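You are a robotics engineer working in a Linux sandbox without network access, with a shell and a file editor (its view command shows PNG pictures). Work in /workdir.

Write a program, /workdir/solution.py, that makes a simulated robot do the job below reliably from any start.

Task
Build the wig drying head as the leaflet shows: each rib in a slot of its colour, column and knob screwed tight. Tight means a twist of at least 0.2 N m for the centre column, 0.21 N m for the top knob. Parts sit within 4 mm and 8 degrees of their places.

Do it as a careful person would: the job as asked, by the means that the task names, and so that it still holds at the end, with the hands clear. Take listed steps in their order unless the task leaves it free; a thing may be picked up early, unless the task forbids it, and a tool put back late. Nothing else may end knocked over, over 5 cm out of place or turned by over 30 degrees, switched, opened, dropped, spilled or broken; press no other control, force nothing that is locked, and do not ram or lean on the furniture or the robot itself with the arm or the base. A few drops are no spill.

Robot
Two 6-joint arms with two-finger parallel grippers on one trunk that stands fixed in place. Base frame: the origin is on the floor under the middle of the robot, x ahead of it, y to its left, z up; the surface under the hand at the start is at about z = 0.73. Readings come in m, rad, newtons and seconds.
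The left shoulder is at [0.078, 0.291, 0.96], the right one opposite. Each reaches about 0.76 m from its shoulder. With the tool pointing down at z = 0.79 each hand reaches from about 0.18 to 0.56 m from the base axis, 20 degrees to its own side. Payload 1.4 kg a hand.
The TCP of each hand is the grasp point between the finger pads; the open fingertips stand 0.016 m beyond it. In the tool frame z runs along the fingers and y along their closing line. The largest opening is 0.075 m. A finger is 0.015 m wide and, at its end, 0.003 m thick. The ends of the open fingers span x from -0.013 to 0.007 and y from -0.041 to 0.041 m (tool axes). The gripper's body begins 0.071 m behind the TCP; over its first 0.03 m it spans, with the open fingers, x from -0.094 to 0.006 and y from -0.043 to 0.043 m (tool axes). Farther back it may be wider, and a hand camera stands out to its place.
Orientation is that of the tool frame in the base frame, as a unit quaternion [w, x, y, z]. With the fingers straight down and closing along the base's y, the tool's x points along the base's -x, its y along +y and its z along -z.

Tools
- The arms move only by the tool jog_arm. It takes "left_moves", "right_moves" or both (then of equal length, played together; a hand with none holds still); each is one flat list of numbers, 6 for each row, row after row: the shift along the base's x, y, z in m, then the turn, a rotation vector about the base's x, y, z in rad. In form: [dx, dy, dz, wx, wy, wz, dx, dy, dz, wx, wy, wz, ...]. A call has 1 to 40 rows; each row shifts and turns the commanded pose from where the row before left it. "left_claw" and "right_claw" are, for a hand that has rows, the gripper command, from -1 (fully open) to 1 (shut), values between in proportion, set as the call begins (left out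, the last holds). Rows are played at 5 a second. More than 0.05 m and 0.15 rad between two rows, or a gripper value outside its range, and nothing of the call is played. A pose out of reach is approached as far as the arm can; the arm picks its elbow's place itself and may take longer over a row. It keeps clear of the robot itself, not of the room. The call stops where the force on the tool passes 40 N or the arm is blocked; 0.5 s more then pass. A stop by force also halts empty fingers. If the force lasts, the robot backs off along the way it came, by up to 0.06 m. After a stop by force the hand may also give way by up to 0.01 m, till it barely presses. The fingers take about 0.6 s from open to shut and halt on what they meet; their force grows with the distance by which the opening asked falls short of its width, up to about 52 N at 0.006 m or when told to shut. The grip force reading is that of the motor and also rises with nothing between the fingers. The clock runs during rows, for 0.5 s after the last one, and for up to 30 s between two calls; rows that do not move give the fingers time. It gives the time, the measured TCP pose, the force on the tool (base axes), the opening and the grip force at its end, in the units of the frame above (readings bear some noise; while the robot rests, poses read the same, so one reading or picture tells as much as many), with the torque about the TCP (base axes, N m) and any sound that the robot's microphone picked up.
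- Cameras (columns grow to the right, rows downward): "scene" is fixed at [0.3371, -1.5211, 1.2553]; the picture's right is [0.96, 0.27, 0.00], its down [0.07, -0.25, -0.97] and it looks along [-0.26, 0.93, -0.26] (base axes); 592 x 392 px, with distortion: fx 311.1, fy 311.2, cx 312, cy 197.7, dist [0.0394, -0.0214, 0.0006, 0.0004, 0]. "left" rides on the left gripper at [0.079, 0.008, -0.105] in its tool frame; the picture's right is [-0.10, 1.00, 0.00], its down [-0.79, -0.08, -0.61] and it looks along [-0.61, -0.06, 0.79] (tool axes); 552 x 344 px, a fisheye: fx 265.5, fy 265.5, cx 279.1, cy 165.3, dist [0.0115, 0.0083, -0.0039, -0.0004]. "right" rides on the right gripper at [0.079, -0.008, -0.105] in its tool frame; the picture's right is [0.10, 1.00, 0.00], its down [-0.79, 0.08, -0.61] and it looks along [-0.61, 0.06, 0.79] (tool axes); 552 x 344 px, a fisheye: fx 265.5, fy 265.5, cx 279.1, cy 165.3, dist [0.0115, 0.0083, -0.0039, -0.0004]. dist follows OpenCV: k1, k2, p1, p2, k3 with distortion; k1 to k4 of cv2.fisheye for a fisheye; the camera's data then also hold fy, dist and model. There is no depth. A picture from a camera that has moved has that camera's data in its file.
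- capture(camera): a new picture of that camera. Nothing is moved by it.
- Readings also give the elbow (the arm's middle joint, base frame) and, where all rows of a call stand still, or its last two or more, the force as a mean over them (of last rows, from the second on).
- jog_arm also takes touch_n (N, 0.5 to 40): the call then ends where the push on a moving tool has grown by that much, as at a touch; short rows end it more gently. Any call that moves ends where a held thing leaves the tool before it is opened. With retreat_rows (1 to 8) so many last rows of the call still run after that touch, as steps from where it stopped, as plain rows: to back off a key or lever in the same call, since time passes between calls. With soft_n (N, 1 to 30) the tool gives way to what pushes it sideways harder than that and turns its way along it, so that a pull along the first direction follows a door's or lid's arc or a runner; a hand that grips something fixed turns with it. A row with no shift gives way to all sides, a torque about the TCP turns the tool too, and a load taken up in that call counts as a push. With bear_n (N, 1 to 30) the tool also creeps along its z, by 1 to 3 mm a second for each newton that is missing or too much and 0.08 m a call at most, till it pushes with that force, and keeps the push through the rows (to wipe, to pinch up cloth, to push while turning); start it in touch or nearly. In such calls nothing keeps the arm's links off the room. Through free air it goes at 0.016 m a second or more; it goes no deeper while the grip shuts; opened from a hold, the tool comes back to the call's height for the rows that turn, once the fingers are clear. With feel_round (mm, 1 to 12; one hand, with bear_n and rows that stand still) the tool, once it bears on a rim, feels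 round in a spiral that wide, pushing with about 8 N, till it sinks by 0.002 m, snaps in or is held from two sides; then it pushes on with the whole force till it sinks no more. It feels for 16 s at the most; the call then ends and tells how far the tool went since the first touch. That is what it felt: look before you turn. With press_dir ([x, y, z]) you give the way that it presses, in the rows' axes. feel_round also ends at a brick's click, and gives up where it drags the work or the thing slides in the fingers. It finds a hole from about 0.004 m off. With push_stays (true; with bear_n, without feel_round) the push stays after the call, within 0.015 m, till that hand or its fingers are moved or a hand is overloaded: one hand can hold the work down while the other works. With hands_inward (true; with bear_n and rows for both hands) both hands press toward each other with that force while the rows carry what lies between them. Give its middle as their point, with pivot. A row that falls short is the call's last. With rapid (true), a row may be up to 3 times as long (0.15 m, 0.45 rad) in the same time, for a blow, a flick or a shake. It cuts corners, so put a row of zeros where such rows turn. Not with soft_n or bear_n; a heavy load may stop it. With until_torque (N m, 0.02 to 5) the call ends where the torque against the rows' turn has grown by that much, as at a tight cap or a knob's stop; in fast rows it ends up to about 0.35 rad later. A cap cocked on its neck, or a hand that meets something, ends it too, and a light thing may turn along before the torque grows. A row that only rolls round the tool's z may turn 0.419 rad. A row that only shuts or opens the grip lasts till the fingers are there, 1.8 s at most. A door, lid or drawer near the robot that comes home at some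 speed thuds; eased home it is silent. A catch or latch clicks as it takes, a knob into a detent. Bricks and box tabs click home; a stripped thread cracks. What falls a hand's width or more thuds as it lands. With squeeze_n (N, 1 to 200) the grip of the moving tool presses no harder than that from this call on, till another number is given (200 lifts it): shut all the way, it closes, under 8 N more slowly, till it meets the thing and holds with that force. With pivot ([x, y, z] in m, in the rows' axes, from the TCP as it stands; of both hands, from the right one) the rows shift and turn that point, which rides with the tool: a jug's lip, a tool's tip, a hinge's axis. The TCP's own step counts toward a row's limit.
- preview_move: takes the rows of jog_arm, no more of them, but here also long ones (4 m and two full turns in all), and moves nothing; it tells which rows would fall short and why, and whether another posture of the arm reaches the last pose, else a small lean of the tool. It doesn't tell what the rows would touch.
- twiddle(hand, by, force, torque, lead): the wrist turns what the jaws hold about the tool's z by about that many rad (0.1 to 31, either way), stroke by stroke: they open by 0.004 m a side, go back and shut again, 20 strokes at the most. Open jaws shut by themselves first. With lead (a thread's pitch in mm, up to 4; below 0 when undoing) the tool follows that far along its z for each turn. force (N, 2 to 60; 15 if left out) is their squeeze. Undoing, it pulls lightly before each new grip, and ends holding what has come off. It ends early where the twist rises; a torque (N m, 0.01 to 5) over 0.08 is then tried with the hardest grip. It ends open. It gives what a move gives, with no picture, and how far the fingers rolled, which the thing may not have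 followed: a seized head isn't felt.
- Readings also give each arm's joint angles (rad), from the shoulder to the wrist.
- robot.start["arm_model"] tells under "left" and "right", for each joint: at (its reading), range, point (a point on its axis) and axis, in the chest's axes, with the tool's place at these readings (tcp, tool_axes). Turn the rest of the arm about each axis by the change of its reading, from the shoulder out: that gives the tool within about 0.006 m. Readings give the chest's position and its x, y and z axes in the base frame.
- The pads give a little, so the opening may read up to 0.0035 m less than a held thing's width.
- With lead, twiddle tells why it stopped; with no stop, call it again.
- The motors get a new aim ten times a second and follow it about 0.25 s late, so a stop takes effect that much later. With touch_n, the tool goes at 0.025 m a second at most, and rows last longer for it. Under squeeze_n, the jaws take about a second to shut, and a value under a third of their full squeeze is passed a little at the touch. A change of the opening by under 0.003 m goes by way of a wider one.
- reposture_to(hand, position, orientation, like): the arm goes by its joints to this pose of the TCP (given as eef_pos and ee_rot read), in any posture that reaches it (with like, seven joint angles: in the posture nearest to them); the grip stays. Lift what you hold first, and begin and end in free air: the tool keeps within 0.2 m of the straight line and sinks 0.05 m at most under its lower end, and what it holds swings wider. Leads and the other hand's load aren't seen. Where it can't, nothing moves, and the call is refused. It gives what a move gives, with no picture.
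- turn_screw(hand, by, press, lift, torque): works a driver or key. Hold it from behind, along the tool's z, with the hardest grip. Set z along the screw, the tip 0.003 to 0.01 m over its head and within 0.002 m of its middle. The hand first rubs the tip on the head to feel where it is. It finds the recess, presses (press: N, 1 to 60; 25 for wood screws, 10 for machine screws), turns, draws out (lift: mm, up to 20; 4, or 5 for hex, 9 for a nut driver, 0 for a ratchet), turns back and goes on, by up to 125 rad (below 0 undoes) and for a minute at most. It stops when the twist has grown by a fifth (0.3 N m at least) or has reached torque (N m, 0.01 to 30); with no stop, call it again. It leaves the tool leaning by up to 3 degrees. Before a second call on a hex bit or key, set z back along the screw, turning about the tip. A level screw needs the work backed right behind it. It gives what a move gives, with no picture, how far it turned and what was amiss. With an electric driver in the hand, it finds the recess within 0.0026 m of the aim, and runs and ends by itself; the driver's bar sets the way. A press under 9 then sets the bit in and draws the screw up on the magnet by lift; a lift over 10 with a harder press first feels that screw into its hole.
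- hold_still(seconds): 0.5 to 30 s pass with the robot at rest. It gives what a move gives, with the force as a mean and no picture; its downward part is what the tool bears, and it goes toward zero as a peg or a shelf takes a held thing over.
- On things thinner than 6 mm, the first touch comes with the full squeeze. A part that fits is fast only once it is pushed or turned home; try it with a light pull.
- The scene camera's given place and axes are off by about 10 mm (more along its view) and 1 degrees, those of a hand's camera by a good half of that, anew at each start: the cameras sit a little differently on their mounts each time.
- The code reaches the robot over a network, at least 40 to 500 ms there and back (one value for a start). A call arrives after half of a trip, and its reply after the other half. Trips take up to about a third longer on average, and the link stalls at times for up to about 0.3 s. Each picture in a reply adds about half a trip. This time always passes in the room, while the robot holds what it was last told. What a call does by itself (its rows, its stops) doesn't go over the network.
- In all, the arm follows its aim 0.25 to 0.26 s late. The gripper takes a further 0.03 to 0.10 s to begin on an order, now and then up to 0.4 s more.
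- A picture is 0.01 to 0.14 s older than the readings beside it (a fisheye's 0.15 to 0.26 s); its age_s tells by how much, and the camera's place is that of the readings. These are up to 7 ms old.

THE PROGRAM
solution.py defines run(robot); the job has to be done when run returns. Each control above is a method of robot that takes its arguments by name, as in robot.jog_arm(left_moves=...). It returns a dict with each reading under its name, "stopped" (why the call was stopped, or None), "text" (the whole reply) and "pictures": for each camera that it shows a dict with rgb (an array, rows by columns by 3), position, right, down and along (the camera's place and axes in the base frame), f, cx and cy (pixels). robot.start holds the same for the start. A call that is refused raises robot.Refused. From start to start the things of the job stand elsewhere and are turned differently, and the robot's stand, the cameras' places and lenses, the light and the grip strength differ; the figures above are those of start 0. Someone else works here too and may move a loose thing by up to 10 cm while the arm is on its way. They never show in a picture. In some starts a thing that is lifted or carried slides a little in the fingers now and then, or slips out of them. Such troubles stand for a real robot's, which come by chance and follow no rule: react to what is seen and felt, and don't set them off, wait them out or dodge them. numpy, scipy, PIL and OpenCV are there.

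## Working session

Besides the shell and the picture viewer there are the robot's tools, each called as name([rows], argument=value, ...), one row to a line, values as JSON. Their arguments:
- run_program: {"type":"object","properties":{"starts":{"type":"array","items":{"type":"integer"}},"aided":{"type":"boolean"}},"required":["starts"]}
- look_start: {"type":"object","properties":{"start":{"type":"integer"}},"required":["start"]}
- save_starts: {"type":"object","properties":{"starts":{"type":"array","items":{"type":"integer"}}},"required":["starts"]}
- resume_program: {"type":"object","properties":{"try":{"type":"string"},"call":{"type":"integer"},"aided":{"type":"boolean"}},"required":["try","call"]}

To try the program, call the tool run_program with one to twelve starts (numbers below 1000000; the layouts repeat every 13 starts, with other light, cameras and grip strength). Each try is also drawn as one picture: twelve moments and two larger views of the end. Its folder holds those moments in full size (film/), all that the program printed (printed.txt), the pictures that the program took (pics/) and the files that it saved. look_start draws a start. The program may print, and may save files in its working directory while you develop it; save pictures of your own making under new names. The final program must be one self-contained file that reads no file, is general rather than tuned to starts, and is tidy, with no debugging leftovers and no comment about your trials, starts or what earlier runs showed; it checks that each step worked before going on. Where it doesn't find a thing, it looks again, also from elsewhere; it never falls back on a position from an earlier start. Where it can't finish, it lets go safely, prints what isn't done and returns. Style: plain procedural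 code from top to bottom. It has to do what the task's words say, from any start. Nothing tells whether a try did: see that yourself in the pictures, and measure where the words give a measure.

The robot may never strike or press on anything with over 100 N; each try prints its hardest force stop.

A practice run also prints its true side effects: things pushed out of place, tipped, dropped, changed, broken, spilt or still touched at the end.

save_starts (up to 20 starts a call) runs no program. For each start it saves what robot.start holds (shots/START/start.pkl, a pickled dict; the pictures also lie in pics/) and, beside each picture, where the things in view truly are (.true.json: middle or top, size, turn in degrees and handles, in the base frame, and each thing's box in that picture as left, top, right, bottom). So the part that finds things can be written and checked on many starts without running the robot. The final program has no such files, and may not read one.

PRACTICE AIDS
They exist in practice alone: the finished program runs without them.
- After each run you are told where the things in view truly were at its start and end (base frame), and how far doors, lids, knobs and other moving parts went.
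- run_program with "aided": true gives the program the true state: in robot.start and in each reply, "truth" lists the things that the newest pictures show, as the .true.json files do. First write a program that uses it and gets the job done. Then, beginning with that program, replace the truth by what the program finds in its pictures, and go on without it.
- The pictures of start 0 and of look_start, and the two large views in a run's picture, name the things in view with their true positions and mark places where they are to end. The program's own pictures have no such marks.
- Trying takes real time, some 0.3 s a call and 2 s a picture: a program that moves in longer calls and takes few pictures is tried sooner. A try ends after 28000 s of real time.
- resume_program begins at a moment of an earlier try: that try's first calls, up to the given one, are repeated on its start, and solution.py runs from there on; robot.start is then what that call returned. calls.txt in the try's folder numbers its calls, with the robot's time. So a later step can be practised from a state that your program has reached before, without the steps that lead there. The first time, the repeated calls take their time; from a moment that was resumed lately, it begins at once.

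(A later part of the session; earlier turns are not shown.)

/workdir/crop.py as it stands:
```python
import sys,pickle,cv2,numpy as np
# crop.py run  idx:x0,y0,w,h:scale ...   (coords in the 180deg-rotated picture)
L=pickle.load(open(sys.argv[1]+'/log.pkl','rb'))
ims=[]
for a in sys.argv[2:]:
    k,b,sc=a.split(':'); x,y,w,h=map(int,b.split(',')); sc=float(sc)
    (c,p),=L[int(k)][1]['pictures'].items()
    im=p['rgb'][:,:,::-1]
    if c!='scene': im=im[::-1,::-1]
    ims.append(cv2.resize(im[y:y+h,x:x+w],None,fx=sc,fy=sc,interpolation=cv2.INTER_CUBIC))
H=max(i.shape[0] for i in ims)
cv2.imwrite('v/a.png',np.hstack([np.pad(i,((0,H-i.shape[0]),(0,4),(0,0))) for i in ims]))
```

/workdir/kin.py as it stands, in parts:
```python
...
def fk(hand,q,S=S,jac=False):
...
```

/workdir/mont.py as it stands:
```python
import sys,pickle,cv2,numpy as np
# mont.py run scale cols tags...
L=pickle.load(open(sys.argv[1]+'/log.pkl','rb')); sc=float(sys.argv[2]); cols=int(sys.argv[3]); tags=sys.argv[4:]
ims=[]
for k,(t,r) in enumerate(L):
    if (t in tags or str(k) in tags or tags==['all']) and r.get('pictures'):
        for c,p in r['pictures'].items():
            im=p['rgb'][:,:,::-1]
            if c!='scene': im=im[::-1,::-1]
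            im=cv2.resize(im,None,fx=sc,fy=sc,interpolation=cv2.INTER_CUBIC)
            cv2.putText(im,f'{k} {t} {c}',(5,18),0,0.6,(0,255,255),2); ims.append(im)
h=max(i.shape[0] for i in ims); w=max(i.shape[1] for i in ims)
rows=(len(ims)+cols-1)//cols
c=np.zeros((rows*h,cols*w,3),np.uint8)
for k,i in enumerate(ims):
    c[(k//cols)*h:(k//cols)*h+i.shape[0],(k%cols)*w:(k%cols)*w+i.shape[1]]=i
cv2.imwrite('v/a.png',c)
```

View /workdir/v/b.png

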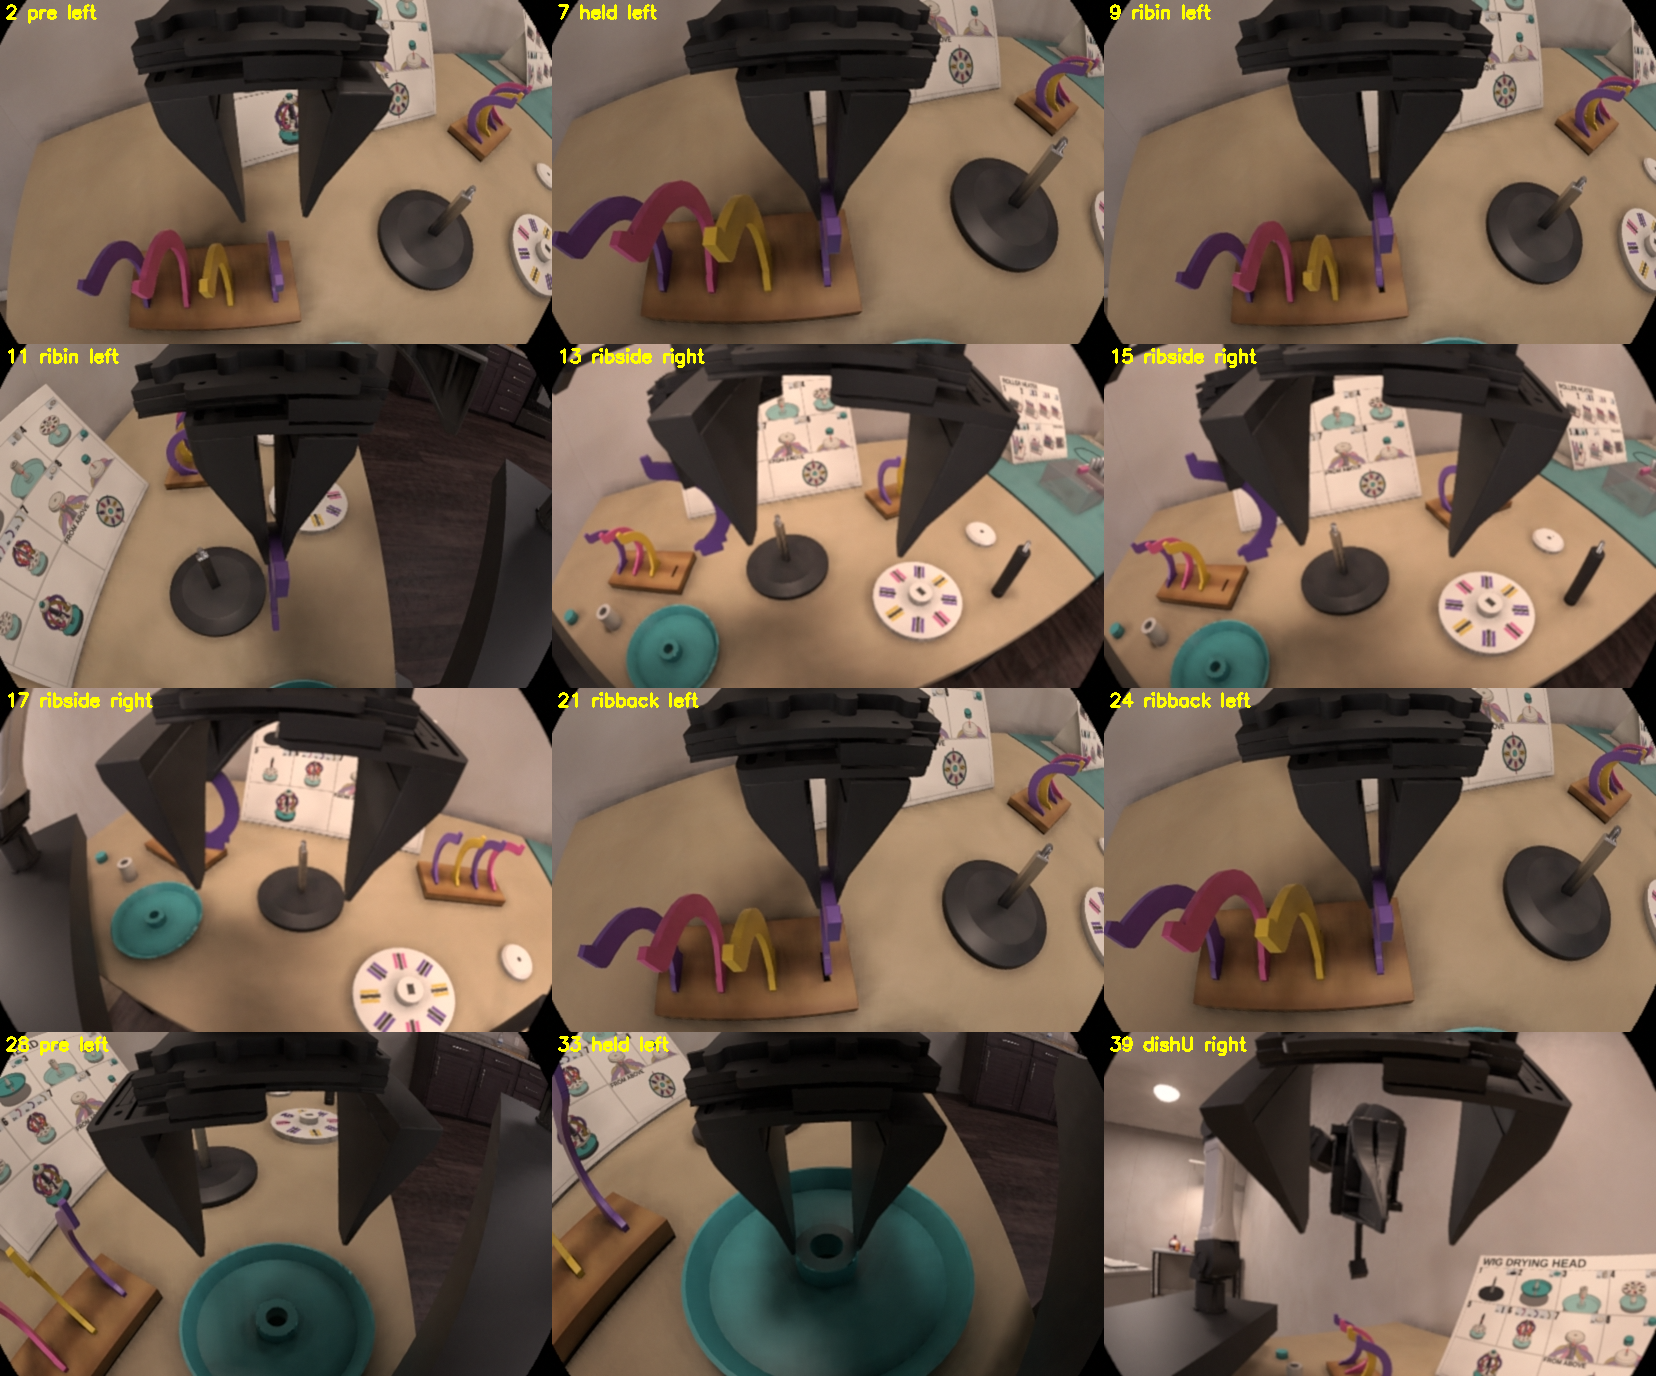

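```bash
cd /workdir; grep -E "would meet|left the tool" runs/008_start0/printed.txt | sed -e 's/ d \[.*op / op /' | cut -c1-420 | head -12; grep -v snap runs/008_start0/printed.txt | sed -n 63,85p | cut -c1-200; python3 crop.py runs/008_start0 13:70,90,130,140:5 15:60,90,130,140:5; cp v/a.png v/b.png;  python3 mont.py runs/008_start0 1 3 hubU colU crownU 41
```

```text
12  right t 12.8 p [ 0.3119 -0.0681  0.9974] op 0.075 0.0  right hand out of reach, approached as far as the arm can: row 4 (row 4: the arm would meet the other arm; short by 0.027 m and 0.122 rad)
29  left t 32.8 p [0.2557 0.1563 0.7634] op 0.0747 0.1  left hand out of reach, approached as far as the arm can: row 3 (row 3: the arm would meet the robot's body; short by 0.005 m and 0.0 rad)
30 settle left t 33.7 p [0.2549 0.1565 0.7623] op 0.0747 0.1  left hand out of reach, approached as far as the arm can: row 1 (row 1: the arm would meet the robot's body; short by 0.011 m and 0.017 rad)
31 settle left t 34.6 p [0.2549 0.1566 0.7623] op 0.0747 0.0  left hand out of reach, approached as far as the arm can: row 1 (row 1: the arm would meet the robot's body; short by 0.012 m and 0.0 rad)
35  right t 41.1 p [ 0.2967 -0.2559  0.9882] op 0.075 0.0 stopped in row 1 (left hand): the held thing left the tool; the commanded pose is now the measured one stopped in row 1 (left hand): the held thing left the tool; the commanded pose is now the measured one
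51  left t 68.3 p [0.1786 0.4191 0.8795] op 0.0749 0.1  left hand out of reach, approached as far as the arm can: row 3 (row 3: the arm would meet the robot's body; short by 0.021 m and 0.0 rad)
52 settle left t 69.2 p [0.1785 0.419  0.8794] op 0.0749 0.0  left hand out of reach, approached as far as the arm can: row 1 (row 1: the arm would meet the robot's body; short by 0.038 m and 0.0 rad)
53 settle left t 70.1 p [0.1785 0.419  0.8794] op 0.0749 0.1  left hand out of reach, approached as far as the arm can: row 1 (row 1: the arm would meet the robot's body; short by 0.039 m and 0.0 rad)
81  right t 114.6 p [ 0.3612 -0.0514  0.9946] d [ 1.2 -1.4 -5.4] [-1.4  1.  -1. ] F [-0.3, 0.0, 0.5] T [-0.14, 0.02, -0.09] op 0.0352 28.5 
82  left t 118.0 p [0.2287 0.2237 1.0534] d [-122.3  176.1   32.7] [ 1.5 49.6 55.9] F [-0.8, 0.3, 0.4] T [0.02, 0.04, 0.05] op 0.075 0.1 
84  left t 120.0 p [0.1978 0.1948 1.0626] d [-120.9  173.5   27.9] [-19.1  32.4  63.7] F [0.9, 0.9, -3.1] T [-0.07, -0.03, -0.08] op 0.075 0.1 
86  left t 122.7 p [0.1758 0.4201 1.0304] d [-124.2  170.1   30.4] [-0.5  6.5 73.4] F [-1.6, -1.5, -2.2] T [-0.09, 0.04, -0.05] op 0.075 0.0 
87  right t 125.8 p [ 0.3305 -0.1413  0.9973] d [ 0.5 -1.3 -2.7] [0.1 0.6 0.6] F [-5.2, -4.2, -5.3] T [0.05, -0.07, 0.05] op 0.0352 28.1 
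88  right t 127.5 p [ 0.4698 -0.1556  0.9201] d [-1.2 -0.6  0.1] [-0.4  0.4 -0.2] F [-7.6, -2.2, -3.8] T [0.01, -0.1, -0.06] op 0.0352 28.0 
89  right t 129.0 p [ 0.4755 -0.1538  0.7671] d [4.5 1.2 3.1] [-0.4  0.  -0.1] F [-1.8, 0.2, -0.2] T [-0.03, 0.05, -0.02] op 0.0352 27.9 
90 grip right t 130.1 p [ 0.4757 -0.154   0.7663] d [4.7 1.  2.3] [-0.1 -0.  -0. ] F [-0.7, 0.3, 0.6] T [-0.04, -0.04, -0.02] op 0.0752 0.0 
91  right t 131.8 p [ 0.4723 -0.1551  0.9119] d [  1.3  -0.1 -12.1] [-0.6  1.5 -0. ] F [-0.8, 0.1, -2.1] T [-0.02, -0.07, -0.01] op 0.0752 0.1 
92  right t 133.3 p [ 0.5234 -0.2963  0.9556] d [4.4 0.7 5.6] [-0.2 -1.   0.7] F [-7.9, 0.0, -1.1] T [0.03, -0.07, 0.01] op 0.0752 0.0 
94  right t 135.0 p [ 0.5235 -0.2978  0.8335] d [ 4.5 -0.8  7.5] [-0.2 -0.6  0.3] F [1.1, 0.5, 1.9] T [-0.01, 0.11, -0.01] op 0.0752 0.1 
95 settle right t 135.9 p [ 0.5193 -0.297   0.8208] d [ 4.3 -0.7  7. ] [-0.4 -0.6  0.4] F [0.9, 0.0, 1.7] T [0.0, 0.05, 0.07] op 0.0752 0.1 
96 grip right t 139.8 p [ 0.5185 -0.296   0.8169] d [3.5 0.3 3.1] [-0.1 -0.3  0.2] F [-2.6, -0.5, 1.2] T [0.02, -0.01, -0.02] op 0.024 29.9 
98  right t 141.6 p [ 0.5154 -0.2961  0.9326] d [  0.4   0.2 -11.2] [-0.1  1.7  0.3] F [-1.0, 0.3, -2.7] T [0.04, -0.1, 0.02] op 0.024 29.9 
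99  left t 142.5 p [0.1762 0.4213 1.0311] d [-123.8  171.3   31.1] [-0.4  6.1 73.7] F [-1.0, -1.7, -2.0] T [-0.02, -0.02, -0.03] op 0.075 0.0 
100  right t 144.6 p [ 0.3345 -0.1211  0.9953] d [ 4.5 -1.1 -4.7] [-0.2  0.6 -0.3] F [4.8, 3.4, 2.7] T [0.04, -0.01, 0.05] op 0.024 29.6 
101  right t 147.3 p [ 0.3611 -0.0496  0.9981] d [ 1.1  0.4 -1.9] [-1.   0.6 -0.4] F [-2.6, 0.4, 0.0] T [-0.05, 0.03, -0.07] op 0.024 30.7 
102  left t 150.6 p [0.2395 0.2795 1.0378] d [-121.5  174.8   32.6] [ 1.7 49.4 55.6] F [-0.1, 0.3, 0.5] T [0.04, 0.01, 0.01] op 0.075 0.1 
104  left t 152.7 p [0.2052 0.2513 1.0505] d [-123.5  172.9   31.4] [-19.3  32.7  63.7] F [0.0, 2.2, -0.6] T [-0.01, 0.01, -0.05] op 0.075 0.0 
106  left t 155.2 p [0.1765 0.4204 1.0305] d [-123.5  170.4   30.5] [-0.4  6.4 73. ] F [-1.8, -2.0, -3.1] T [-0.07, -0.02, -0.06] op 0.075 0.0 
107  right t 158.3 p [ 0.3313 -0.1412  0.9988] d [ 1.3 -1.2 -1.2] [0.2 0.3 0.5] F [-2.8, -2.1, -4.1] T [0.05, -0.05, 0.06] op 0.024 30.0 
108  right t 160.2 p [ 0.4571 -0.3295  0.9492] d [-2.9  0.5 -0.8] [-0.4  0.7 -0.2] F [-4.4, 0.7, -1.8] T [0.0, 0.04, -0.07] op 0.024 29.4 
109  right t 161.7 p [ 0.4642 -0.3309  0.8296] d [ 4.2 -0.9  5.6] [-0.6 -0.3 -0.2] F [-1.3, -0.4, 1.3] T [-0.01, 0.07, 0.05] op 0.024 29.9 
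```

View /workdir/v/b.png

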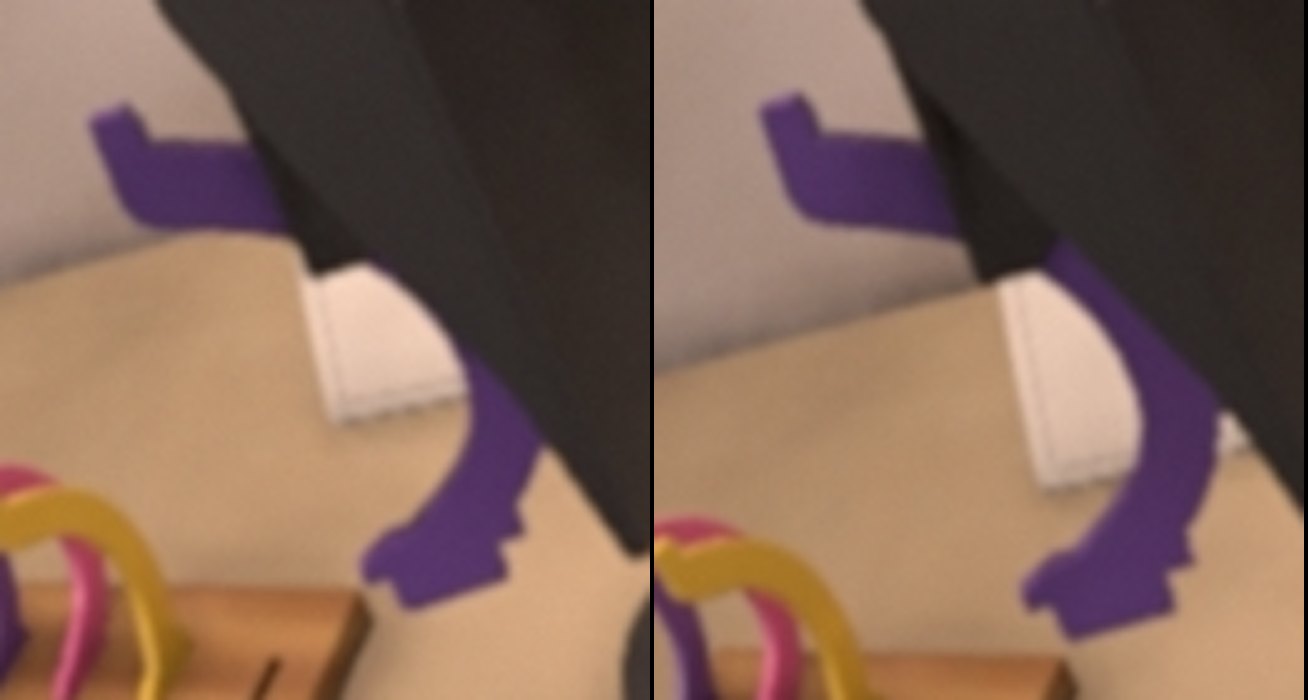

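View /workdir/v/a.png

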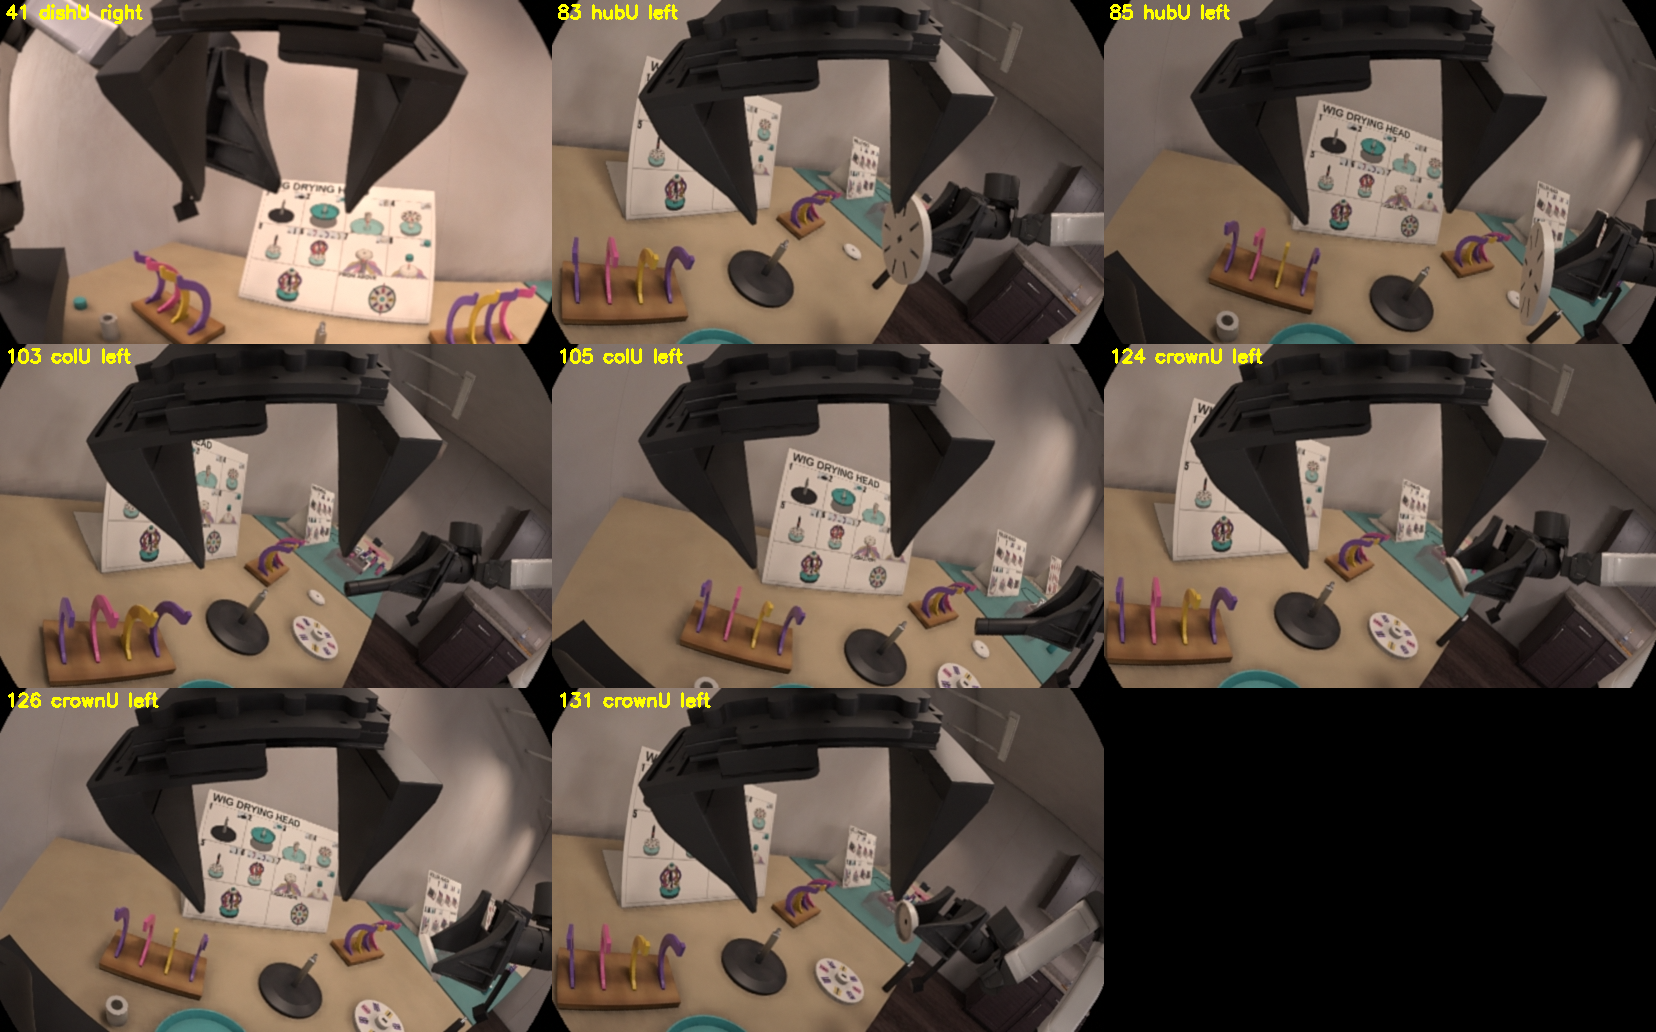

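```bash
cd /workdir; python3 crop.py runs/008_start0 131:320,190,80,80:7 83:315,185,80,110:6; cat > fr1.py <<'E'
from kin import *
import sys
def pose(r,h):
    w,x,y,z=r[h+'_ee_rot']
    return np.array(r[h+'_eef_pos']),Rot.from_quat([x,y,z,w]).as_matrix()
np.set_printoptions(precision=1,suppress=True,linewidth=200,formatter={'float':lambda x:'%6.1f'%x})
L=pickle.load(open(sys.argv[1]+'/log.pkl','rb')); h=sys.argv[2]; last=None; pc=None
for i,(t,r) in enumerate(L):
    if 'cmd' not in r: continue
    q=np.array(r[h+'_joint angles'])[J]; p,T=pose(r,h); pf,Tf,Jm,_=fk(h,q,jac=True)
    c=r['cmd'][h]
    e=np.linalg.solve(Jm,np.r_[c[0]-p,Rot.from_matrix(c[1]@T.T).as_rotvec()])
    if last is not None and (np.abs(c[0]-pc[0]).max()>1e-6 or np.abs(q-last).max()>0.0015) and int(sys.argv[3])<=i<int(sys.argv[4]):
        print('%3d'%i,'%5.1f'%r['clock'],'dq',(q-last)*1e3,'e',e*1e3,'fk',(pf-p)*1e3)
    last=q; pc=c
E
python3 fr1.py runs/004_start0 left 0 200; python3 fr1.py runs/008_start0 right 70 130
```

```text
Traceback (most recent call last):
  File "/workdir/fr1.py", line 11, in <module>
    c=r['cmd'][h]
      ~~~~~~~~^^^
KeyError: 'left'
Traceback (most recent call last):
  File "/workdir/fr1.py", line 11, in <module>
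    c=r['cmd'][h]
      ~~~~~~~~^^^
KeyError: 'right'
```

View /workdir/v/a.png

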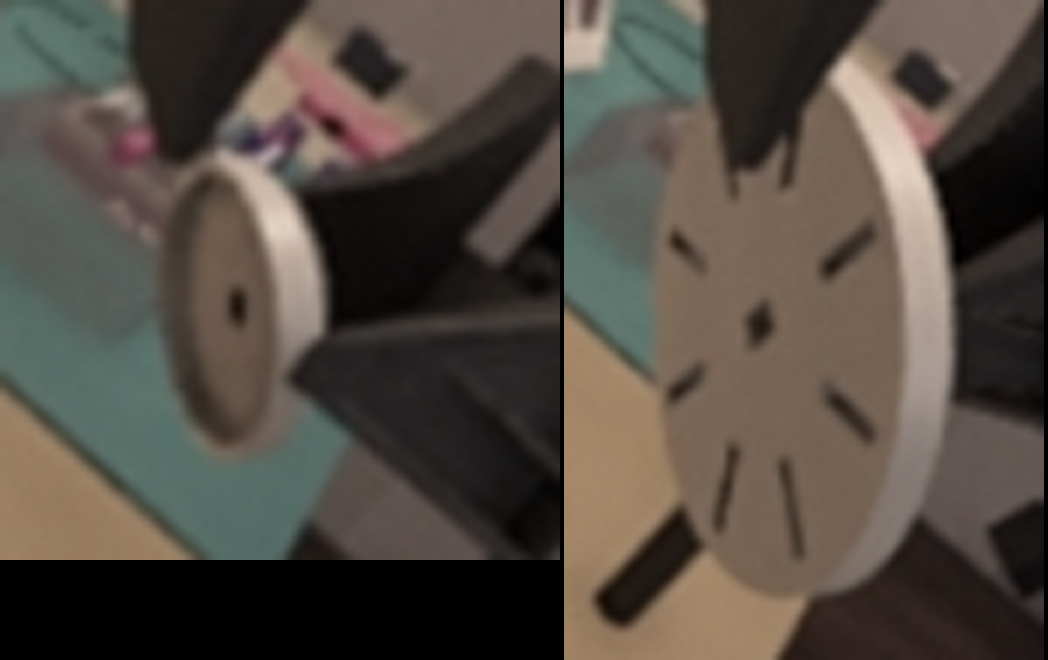

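```bash
cd /workdir; sed -i "s/if 'cmd' not in r: continue/if not r.get('cmd'): continue/" fr1.py; python3 fr1.py runs/004_start0 left 0 200; python3 fr1.py runs/008_start0 right 70 130
```

```text
  2   3.8 dq [   2.0    0.0    0.0   -1.0   -1.0    0.0] e [   4.8    5.2    0.6   -6.5   -1.8   -5.0] fk [  -0.1   -0.7    0.2]
  5   6.8 dq [   0.0    2.0   -1.0    0.0    0.0    0.0] e [   4.6    1.6    4.9   -9.2   -1.0   -5.3] fk [  -0.0   -0.3   -0.0]
  7   8.6 dq [   0.0    4.0   -6.0    1.0    0.0    0.0] e [   4.7   -0.5    7.4   -7.8   -1.8   -5.2] fk [   0.0   -0.7    0.1]
 13  13.9 dq [   0.0    0.0    0.0    0.0    0.0   -2.0] e [   3.7   -0.1    7.2   -6.1   -2.6   -2.3] fk [   0.1   -0.4    0.0]
 25  25.2 dq [  22.0 -316.0  493.0 -510.0   50.0    7.0] e [   6.0  -13.5    9.4   -5.3    8.9    6.1] fk [  -0.0   -0.2    0.0]
 26  26.1 dq [   0.0    2.0    0.0    0.0    0.0    0.0] e [   5.8  -15.5    3.4    2.6    8.8    5.9] fk [  -0.0   -0.2   -0.6]
 27  27.0 dq [   0.0   -7.0    0.0    0.0    0.0    0.0] e [   5.0  -13.5    0.4    8.0    8.8    5.2] fk [   0.1    0.2   -0.1]
 28  27.9 dq [   0.0   -2.0    0.0    5.0    0.0    0.0] e [   5.1  -12.6   -5.4   10.3    7.8    5.3] fk [   0.1   -0.0   -0.3]
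 29  28.8 dq [   0.0   -2.0    0.0    6.0    0.0    0.0] e [   4.1  -13.6  -11.3   12.7    6.9    2.4] fk [   0.2    0.3    0.1]
 30  29.7 dq [   0.0   -2.0   -2.0    8.0    0.0    0.0] e [   4.5  -13.4  -15.8   12.3    7.2    4.1] fk [   0.3   -0.0    0.3]
 31  30.6 dq [   2.0   -3.0   -5.0   11.0    0.0    0.0] e [   4.3  -12.4  -14.3    8.1    7.9    3.7] fk [  -0.4   -0.1   -0.2]
 32  31.5 dq [   0.0    0.0   -7.0    5.0    0.0    0.0] e [   4.1  -11.9  -15.9   12.0    8.9    4.0] fk [   0.0   -0.2   -0.3]
 33  32.4 dq [   0.0   -2.0   -4.0    7.0    0.0    0.0] e [   3.6  -14.0  -15.0   10.3    7.7    3.1] fk [  -0.1   -0.1   -0.1]
 34  33.3 dq [   0.0    0.0    0.0    0.0    0.0    0.0] e [   3.8   -9.8  -12.6    6.6    8.8    3.7] fk [  -0.1    0.0   -0.2]
 35  34.2 dq [   0.0    0.0    0.0    0.0    0.0    0.0] e [   3.8   -8.0   -6.9   -0.9    8.8    3.7] fk [  -0.1    0.0   -0.2]
 36  35.1 dq [   0.0    0.0    0.0   -5.0    0.0    0.0] e [   2.6   -7.5   -0.2   -4.5    6.8    2.9] fk [   0.1    0.2    0.0]
 37  36.0 dq [   0.0    0.0    0.0   -7.0    0.0    0.0] e [   3.1   -4.1    3.6   -4.6    8.1    3.4] fk [   0.3   -0.1    0.0]
 38  36.8 dq [   2.0    0.0    5.0   -7.0    0.0    0.0] e [   2.6   -4.3    6.0   -4.7    7.2    3.6] fk [  -0.5   -0.3    0.3]
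 39  37.7 dq [  -2.0    0.0    2.0   -7.0    0.0    0.0] e [   3.4   -1.3    8.9   -6.2    7.6    4.4] fk [   0.1   -0.2    0.1]
 40  38.6 dq [   0.0    0.0    7.0   -7.0    0.0    0.0] e [   3.8   -0.3    9.3   -7.5    7.8    4.8] fk [  -0.2   -0.1   -0.0]
 41  39.5 dq [   0.0    0.0    5.0   -9.0    0.0    0.0] e [   3.7    2.4    7.7   -4.2    7.5    2.8] fk [  -0.0   -0.2    0.2]
 42  40.4 dq [   2.0    0.0   11.0  -10.0    0.0    0.0] e [   2.9    5.4    1.2   -0.8    7.3    2.2] fk [  -0.4   -0.5    0.1]
 43  41.3 dq [   0.0    0.0    2.0   -2.0    0.0    0.0] e [   2.8    5.7    8.2   -8.1    7.2    2.1] fk [  -0.8   -0.1   -0.2]
 44  42.2 dq [  -2.0    0.0    5.0   -9.0    0.0    0.0] e [   2.7    8.3    7.7   -8.4    6.4    2.1] fk [   0.2   -0.0   -0.0]
 45  43.1 dq [   2.0    0.0    5.0   -5.0    2.0    0.0] e [   1.3    9.0    9.6  -11.1    5.9    0.8] fk [  -0.1    0.2    0.1]
 46  44.0 dq [   0.0    0.0    0.0    0.0    0.0    0.0] e [   1.2    8.1    6.3   -6.9    5.9    0.7] fk [   0.0    0.2    0.2]
 47  44.9 dq [   0.0    0.0    0.0    0.0    0.0    0.0] e [   1.7    7.2    3.3   -3.0    6.1    1.2] fk [  -0.1    0.0    0.2]
 48  45.8 dq [  -2.0    0.0    0.0    0.0   -2.0    0.0] e [   1.9    5.9    1.0    0.6    6.1    1.4] fk [   0.1    0.4    0.2]
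 49  46.6 dq [   0.0    0.0    0.0    0.0    2.0    0.0] e [   2.1    5.2   -1.7    4.1    6.2    1.6] fk [   0.3    0.5    0.1]
 50  47.5 dq [   0.0    0.0    0.0    0.0    0.0    0.0] e [   2.1    4.1   -4.4    7.8    6.2    1.6] fk [   0.3    0.5    0.1]
 51  48.4 dq [   0.0    0.0    0.0    2.0    0.0    0.0] e [   3.0    3.0   -7.0    9.9    7.3    2.2] fk [   0.2    0.5    0.1]
 52  49.3 dq [   0.0    0.0   -2.0    3.0    0.0    0.0] e [   3.1    2.5  -10.3   11.8    8.2    2.1] fk [   0.6    0.2    0.5]
 53  50.2 dq [   2.0    0.0    0.0    4.0    0.0    0.0] e [   2.6    1.7  -12.0   11.7    7.3    3.6] fk [  -0.2   -0.2    0.1]
 54  51.1 dq [  -2.0    2.0   -1.0    1.0    0.0    0.0] e [  -0.2    6.6  -17.0   11.6    6.4    1.0] fk [  -0.1    0.5   -0.7]
 55  52.0 dq [  -2.0    0.0  -11.0    2.0   -2.0    0.0] e [  -1.2   10.7  -13.3   10.0    5.1   -1.6] fk [  -0.2   -0.2   -0.2]
 56  52.9 dq [  -1.0    5.0   -9.0    4.0    0.0    0.0] e [  -3.8   11.3  -13.0    8.9    4.2   -4.0] fk [  -0.1   -0.1    0.0]
 57  53.8 dq [  -2.0    5.0   -7.0    1.0    0.0   -3.0] e [  -5.1   12.2  -14.3    9.3    3.7   -5.2] fk [   0.3   -0.2    0.1]
 58  54.7 dq [  -2.0    6.0   -8.0    4.0    0.0   -2.0] e [  -5.2   12.3  -13.3    8.1    3.7   -5.3] fk [  -0.3   -0.2   -0.3]
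 59  55.6 dq [  -3.0    5.0   -7.0    2.0    0.0   -2.0] e [  -5.3   14.2  -15.3    9.3    0.4   -8.7] fk [  -0.6   -0.5   -0.5]
 60  56.5 dq [  -4.0    5.0   -9.0    1.0    0.0   -3.0] e [  -5.1   14.5  -15.3    9.1    0.8   -6.6] fk [   0.2   -0.6    0.0]
 61  57.4 dq [  -5.0    5.0   -5.0    4.0    0.0   -4.0] e [  -4.6   15.2  -16.7    9.0   -1.1   -7.8] fk [  -0.2    0.3   -0.5]
 62  58.3 dq [   2.0    0.0    0.0    0.0    0.0    0.0] e [  -1.5    9.3   -8.5    6.8   -0.0   -4.9] fk [  -0.7   -0.2   -0.5]
 63  59.2 dq [   1.0   -1.0    0.0    0.0    0.0    0.0] e [  -0.3    4.3   -1.7    5.8    2.5   -2.1] fk [  -0.2    0.3   -0.1]
 64  60.1 dq [   0.0    0.0    0.0    0.0    0.0    0.0] e [   2.2   -1.2    6.4    3.3    3.8    2.2] fk [  -0.0    0.5   -0.2]
 65  61.0 dq [   4.0    0.0    7.0   -2.0    2.0    2.0] e [   3.0   -8.6   10.0   -1.6    3.5    2.7] fk [   0.0   -0.1   -0.1]
 66  61.9 dq [   0.0    0.0    7.0    2.0   -2.0    0.0] e [   5.7  -12.0    9.2   -1.8    4.6    7.2] fk [  -0.5    0.1   -0.7]
 67  62.8 dq [   3.0   -4.0   10.0   -2.0    0.0    3.0] e [   6.1  -12.6    4.4   -0.3    6.2    6.6] fk [  -0.1   -0.1   -0.4]
 68  63.7 dq [   4.0   -9.0    7.0    0.0    2.0    4.0] e [   4.8  -10.2    3.5   -1.8    5.8    5.4] fk [   0.4   -0.1    0.4]
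 69  64.6 dq [   5.0   -5.0    9.0    0.0    0.0    3.0] e [   4.3  -12.5    6.3   -5.9    7.4    4.6] fk [  -0.3    0.1   -0.1]
 70  65.5 dq [   2.0   -3.0    9.0   -3.0    0.0    2.0] e [   4.8  -12.1    3.6   -3.6    7.5    5.0] fk [  -0.2    0.4   -0.9]
 71  66.3 dq [   3.0   -7.0    5.0    0.0    0.0    4.0] e [   4.9  -11.5    6.1   -6.6    7.9    7.0] fk [   0.1    0.0   -0.5]
 72  67.2 dq [   4.0   -6.0    7.0   -2.0    2.0    3.0] e [   4.8  -12.1    5.5   -5.5    7.9    6.8] fk [   0.2   -0.0    0.1]
 73  68.1 dq [   3.0   -7.0    9.0   -2.0    1.0    4.0] e [   4.9  -10.2    4.1   -6.0    8.0    6.9] fk [   0.3   -0.0   -0.1]
 74  69.0 dq [   0.0    0.0    0.0    0.0    0.0    0.0] e [   3.8   -7.5   -0.8   -3.8    7.3    4.0] fk [   0.2   -0.2    0.2]
 75  69.9 dq [   0.0    0.0    0.0    0.0    0.0    0.0] e [   1.4   -5.0   -4.1   -3.1    6.8    3.6] fk [   0.3   -0.0    0.2]
 76  70.8 dq [   0.0    0.0    0.0    0.0    0.0    0.0] e [  -0.4   -2.3   -7.8   -2.3    6.3    1.9] fk [   0.3   -0.0    0.2]
 77  71.7 dq [  -1.0    0.0    0.0    0.0    0.0    0.0] e [   1.2   -0.0  -11.2   -0.9    6.1   -0.3] fk [  -0.3   -0.5    0.3]
 78  72.6 dq [   0.0    2.0    0.0    0.0    0.0    0.0] e [  -0.9    2.2  -14.3   -0.2    5.4   -2.4] fk [  -0.4   -0.2   -0.4]
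 79  73.5 dq [  -2.0    0.0    0.0    0.0    0.0    0.0] e [  -1.2    4.5  -16.5   -0.2    5.3   -2.6] fk [  -0.4    0.0   -0.6]
 80  74.4 dq [   0.0    0.0   -7.0    0.0    0.0    0.0] e [  -3.7    7.5  -14.9    1.2    3.8   -4.7] fk [  -0.1   -0.1   -0.3]
 81  75.3 dq [  -2.0    0.0    0.0    0.0    0.0   -2.0] e [  -4.5   10.0  -17.9    1.6    3.5   -5.4] fk [   0.2    0.4   -0.4]
 82  76.2 dq [  -2.0    0.0    0.0    0.0    0.0   -2.0] e [  -5.0    4.6  -10.9    0.0    3.3   -5.9] fk [  -0.3    0.1   -0.3]
 83  77.1 dq [  -5.0    0.0    0.0    0.0   -1.0   -5.0] e [  -5.0    0.1   -4.4   -2.9    1.2   -7.5] fk [  -0.0    0.2   -0.4]
 84  78.0 dq [  -5.0   -2.0    0.0    0.0    0.0   -4.0] e [  -3.6   -3.9    2.0   -6.0   -0.2   -5.9] fk [   0.1   -0.2    0.2]
 85  78.8 dq [  -2.0    0.0    1.0    0.0    0.0   -3.0] e [  -4.9   -8.8    6.1   -5.3   -0.6   -7.1] fk [  -0.2   -0.2    0.5]
 86  79.7 dq [  -7.0    0.0    7.0   -3.0    0.0   -5.0] e [  -2.4  -11.1    3.7   -3.1   -0.8   -4.7] fk [   0.1   -0.1    0.0]
 87  80.6 dq [  -3.0   -5.0    7.0   -2.0    0.0   -4.0] e [  -4.1  -13.0    7.1   -7.6   -2.5   -6.7] fk [   0.2    0.1   -0.1]
 88  81.5 dq [  -6.0   -3.0    2.0    0.0   -2.0   -3.0] e [  -3.3  -13.8   10.3   -7.8   -3.1   -5.2] fk [   0.1    0.2   -0.2]
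 89  82.4 dq [  -3.0   -6.0    9.0   -2.0    0.0   -6.0] e [  -2.5  -13.0    8.7   -9.0   -2.1   -5.2] fk [  -0.1   -0.0   -0.3]
 90  83.3 dq [   2.0    0.0    0.0    2.0    0.0    0.0] e [  -0.1   -8.4    2.0   -6.6   -0.9   -0.5] fk [  -0.5    0.2   -0.2]
 91  84.2 dq [   1.0    0.0    0.0    0.0    0.0    0.0] e [   2.2   -3.6   -4.4   -4.9    0.2    3.6] fk [  -0.2    0.4   -0.2]
 92  85.1 dq [   2.0    0.0    0.0   -2.0    0.0    2.0] e [   4.0    1.8  -11.5   -1.3    0.0    5.5] fk [  -0.1    0.1   -0.3]
 93  86.0 dq [   2.0    0.0   -2.0    0.0    0.0    2.0] e [   6.6    5.7  -16.6    0.1    0.9    8.0] fk [   0.1   -0.3    0.3]
 94  86.9 dq [   3.0    0.0  -11.0    0.0    0.0    3.0] e [   6.3   11.6  -14.3    3.7    2.4    8.2] fk [   0.7   -0.0    0.5]
 95  87.8 dq [   6.0    4.0   -1.0    0.0    0.0    6.0] e [   5.2   13.1  -17.2    5.0    2.0    7.2] fk [  -0.3   -0.1   -0.5]
 96  88.7 dq [   3.0    3.0   -7.0    0.0    0.0    3.0] e [   6.4   14.1  -15.5    5.7    5.3    7.9] fk [  -0.1    0.1   -0.5]
 97  89.6 dq [   4.0    6.0   -9.0    0.0    0.0    2.0] e [   6.9   13.0  -15.3    8.8    4.7    9.1] fk [  -0.1   -0.5    0.0]
 98  90.5 dq [   5.0    3.0   -5.0    2.0    2.0    5.0] e [   5.8   12.2  -13.2    6.5    6.9    7.6] fk [  -0.0    0.2    0.1]
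 99  91.4 dq [   5.0    2.0   -4.0    0.0    0.0    4.0] e [   5.7   16.5  -18.7   10.3    7.8    7.4] fk [  -0.0   -0.4    0.3]
100  92.3 dq [   4.0    7.0  -10.0    3.0    0.0    3.0] e [   5.1   14.1  -15.2    9.2    7.6    6.9] fk [  -0.0   -0.3    0.3]
101  93.2 dq [   3.0    3.0   -5.0    4.0    1.0    5.0] e [   5.4   15.6  -14.4    5.2    8.5    6.9] fk [   0.0    0.0   -0.1]
102  94.0 dq [   0.0    0.0    0.0    0.0    0.0    0.0] e [   3.0   14.7  -13.5    6.8    6.8    4.9] fk [   0.0    0.0   -0.1]
103  95.0 dq [   0.0    0.0    0.0    0.0    0.0    0.0] e [   1.2   12.0   -9.8    5.7    6.2    3.2] fk [  -0.1    0.0   -0.1]
104  95.8 dq [  -2.0    0.0    0.0    0.0    0.0   -1.0] e [   1.2    9.0   -6.5    5.1    5.8    0.7] fk [  -0.1    0.2    0.1]
105  96.7 dq [   0.0    0.0    0.0    0.0    0.0    1.0] e [  -0.9    6.6   -3.2    4.1    5.1   -1.2] fk [  -0.1    0.1    0.1]
106  97.6 dq [  -1.0    0.0    0.0    0.0    0.0   -1.0] e [  -1.0    4.5   -0.4    3.4    5.1   -1.3] fk [  -0.2   -0.1    0.1]
107  98.5 dq [  -2.0    0.0    0.0    0.0    0.0    0.0] e [  -1.5    2.5    2.4    2.6    4.9   -1.8] fk [   0.0   -0.0    0.1]
108  99.4 dq [   0.0    0.0    1.0    0.0    0.0    0.0] e [  -3.3   -1.2    7.3   -0.6    5.1   -3.6] fk [  -0.1    0.2   -0.1]
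109 100.3 dq [  -2.0    0.0    2.0    0.0    0.0   -2.0] e [  -3.9   -3.3    7.5    0.6    2.8   -5.8] fk [  -0.2    0.3   -0.0]
110 106.0 dq [   0.0    0.0    2.0    0.0    0.0    0.0] e [  -3.3   -2.3    5.2    1.8    3.0   -5.2] fk [  -0.6    0.3   -0.4]
112 117.4 dq [  -2.0    0.0    2.0    0.0    0.0    0.0] e [  -2.6   -1.8    2.9    1.1    2.3   -4.5] fk [  -0.2    0.4   -0.4]
113 123.1 dq [   0.0    0.0    0.0   -2.0    0.0    0.0] e [  -1.5   -3.0    4.1   -1.0    3.4   -4.3] fk [   0.2   -0.2   -0.2]
 71  99.2 dq [   0.0    2.0    0.0    0.0    0.0    0.0] e [  -3.4   -6.0   -2.5   12.3    5.8    5.9] fk [  -0.1    0.2   -0.7]
 72 101.2 dq [ 109.0  918.0 -827.0   75.0  -65.0 -206.0] e [   7.1    4.6   -0.8    1.8   -5.0   -4.6] fk [  -0.0   -0.3    0.3]
 74 103.0 dq [   5.0  181.0  296.0 -483.0    0.0   -2.0] e [   2.4   -6.9   44.6  -28.2   -6.0   -2.9] fk [   0.0    0.0    0.1]
 75 103.9 dq [   2.0    4.0   53.0  -47.0   -3.0    0.0] e [   3.7   -2.1   31.3  -18.2   -6.3   -6.9] fk [  -0.5   -0.0   -0.2]
 76 107.3 dq [   1.0    2.0    0.0   -2.0   -4.0   -3.0] e [   2.2   -5.6   34.9  -20.0   -3.6   -0.8] fk [  -0.6   -0.0   -0.4]
 78 109.3 dq [   2.0 -152.0 -320.0  520.0    0.0   -2.0] e [   0.3  -53.9   32.6  -16.2   -4.0   -1.0] fk [  -0.1    0.2    0.2]
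 79 110.2 dq [   0.0    0.0   -1.0    2.0    0.0    0.0] e [  -0.2  -56.0   36.8  -20.3   -3.7    0.4] fk [  -0.2   -0.1    0.3]
 80 111.9 dq [ 232.0 -637.0  527.0  -93.0  -31.0  -94.0] e [   8.9  -22.2    0.5    5.3   -4.2   -1.8] fk [   0.1    0.1   -0.2]
 81 114.6 dq [-209.0 -154.0  616.0 -1190.0 -916.0 -313.0] e [  -3.9   -6.0    8.5  -33.9  -27.0    7.7] fk [  -0.1    0.2    0.5]
 82 118.0 dq [  -2.0    2.0    2.0    0.0    0.0    0.0] e [  -4.4   -4.1    4.5  -28.4  -31.0    4.2] fk [   0.1   -0.3   -0.7]
 87 125.8 dq [ 157.0  255.0 -760.0 1393.0  972.0  578.0] e [   6.8   -6.0   -3.8    2.1    8.7   15.9] fk [  -0.2    0.0   -0.2]
 88 127.5 dq [-180.0  506.0 -417.0  -89.0  -18.0 -166.0] e [  -1.3   -3.8    6.6  -11.5   -5.3   -3.2] fk [  -0.2   -0.5   -0.0]
 89 129.0 dq [   0.0  185.0  309.0 -501.0    0.0    2.0] e [  -1.3  -12.8   38.4  -28.2   -6.3   -2.7] fk [  -0.3   -0.2   -0.5]
 90 130.1 dq [   0.0    0.0    4.0   -4.0   -1.0   -4.0] e [   0.5  -12.5   34.2  -21.7   -2.2    0.7] fk [  -0.9   -0.2   -0.6]
 91 131.8 dq [  -1.0 -150.0 -339.0  515.0    0.0   -1.0] e [   0.6  -41.0   20.3   -7.6   -1.6    0.4] fk [  -0.3   -0.6    0.1]
 92 133.3 dq [-330.0  -12.0 -148.0   28.0    1.0    8.0] e [  -2.7   -5.6   30.3   -7.5   -1.1    9.6] fk [   0.2   -0.3   -0.3]
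 94 135.0 dq [  -4.0   52.0  399.0 -445.0    0.0    2.0] e [   0.8    1.8   27.0  -17.8   -1.0    7.0] fk [   0.0   -0.6    0.1]
 95 135.9 dq [   2.0    9.0   39.0  -38.0    0.0    3.0] e [  -0.9    3.0   23.1  -15.2   -5.1    7.3] fk [  -0.4   -0.3   -0.5]
 96 139.8 dq [   2.0    8.0    0.0    0.0   -1.0    6.0] e [  -1.4   -5.0   21.5  -11.8   -1.8    2.3] fk [  -0.7   -0.0   -0.1]
 98 141.6 dq [   0.0  -54.0 -377.0  462.0    0.0    0.0] e [  -1.2  -36.9   18.8  -11.4   -1.2    4.3] fk [  -0.1    0.1    0.1]
100 144.6 dq [ 562.0 -649.0  666.0 -131.0  -46.0 -122.0] e [  11.8  -20.9    5.3    4.9    4.4    4.8] fk [   0.3    0.3    0.3]
101 147.3 dq [-204.0 -152.0  615.0 -1190.0 -918.0 -308.0] e [  -5.8   -5.8   16.3  -34.5  -17.9    8.7] fk [  -0.5    0.3    0.2]
102 150.6 dq [  -2.0    2.0    2.0    0.0    0.0    0.0] e [  -5.8   -4.5   12.2  -27.7  -20.4    5.9] fk [  -0.4   -0.3   -0.9]
104 152.7 dq [   0.0    0.0    0.0   -2.0    0.0    0.0] e [  -4.8   -5.9   13.5  -30.3  -17.6    6.8] fk [  -0.1   -0.1   -0.4]
107 158.3 dq [ 155.0  255.0 -760.0 1398.0  984.0  582.0] e [   7.8   -3.3   -1.0    2.9    8.6   15.0] fk [  -0.2    0.3    0.0]
108 160.2 dq [-590.0  255.0 -132.0 -201.0  -33.0 -229.0] e [  -4.4   -0.6   -1.6  -10.3  -10.1   -5.1] fk [  -0.3    0.4   -0.7]
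109 161.7 dq [  -3.0  122.0  307.0 -450.0    2.0   -4.0] e [  -2.5   -0.5   25.0  -18.8  -10.5   -3.1] fk [  -0.1   -0.5    0.1]
110 163.0 dq [   0.0    0.0    0.0   -2.0   -2.0   -1.0] e [  -2.0   -0.0   24.0  -16.3   -9.6    1.3] fk [   0.1    0.1    0.1]
111 164.5 dq [   1.0  -94.0 -328.0  458.0    0.0    0.0] e [  -2.3  -30.7    6.6   -2.6   -8.2    0.8] fk [  -0.3    0.1   -0.6]
112 166.4 dq [ 109.0  429.0 -618.0 -264.0  -14.0   31.0] e [   2.1    6.4   11.8  -26.0   -8.0    4.9] fk [  -0.2   -0.1   -0.5]
114 168.4 dq [   1.0  194.0  410.0 -619.0    0.0    0.0] e [   1.6   -0.9   40.6  -33.0   -5.6    5.7] fk [  -0.5   -0.2   -0.2]
115 169.3 dq [   0.0   14.0   25.0  -37.0   -7.0    2.0] e [   2.1   -0.8   48.8  -39.1   -3.0    9.4] fk [  -0.1   -0.8   -0.4]
116 170.5 dq [   0.0   -6.0   17.0  -19.0    2.0    0.0] e [   2.9    4.2   43.3  -27.9   -3.7   12.1] fk [  -0.1   -0.7    0.3]
117 172.6 dq [   0.0    0.0    0.0    0.0    4.0    2.0] e [   3.1    5.0   42.3  -25.7   -6.1   11.1] fk [  -0.4   -0.8   -0.1]
119 174.6 dq [   0.0 -192.0 -360.0  607.0    0.0    3.0] e [   2.1  -54.2   51.9  -34.7   -8.6    6.6] fk [  -0.1   -1.1   -0.0]
121 177.9 dq [ 536.0 -820.0  806.0  326.0  -20.0  -82.0] e [   7.7  -28.2   23.4   -1.4    5.6    9.4] fk [   0.4    0.2    0.2]
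122 180.7 dq [-211.0 -159.0  620.0 -1183.0 -923.0 -311.0] e [  -3.1   -3.2   26.7  -42.1  -13.1   15.0] fk [  -0.4   -0.0   -0.6]
123 184.2 dq [   0.0    0.0    0.0    0.0    2.0    0.0] e [  -3.3   -2.7   24.3  -39.1  -14.8   11.7] fk [  -0.1   -0.1   -0.3]
125 186.1 dq [   0.0    0.0    0.0   -2.0    0.0    0.0] e [  -3.0   -3.8   27.5  -46.1  -13.6   16.3] fk [   0.2    0.1    0.1]
127 188.7 dq [   0.0    0.0    1.0    0.0   -2.0    0.0] e [  -3.4   -3.9   26.6  -44.9  -13.9   16.0] fk [  -0.2    0.1    0.1]
128 191.8 dq [ 157.0  257.0 -748.0 1388.0  990.0  594.0] e [   5.9   -4.9    3.2   -1.6    8.6    9.2] fk [  -0.1   -0.2   -0.3]
129 195.5 dq [-229.0  -18.0 1131.0 -2761.0 -986.0  129.0] e [ -11.3  412.5  -11.4 -816.8  -77.6  282.5] fk [   0.1   -0.2    0.1]
```

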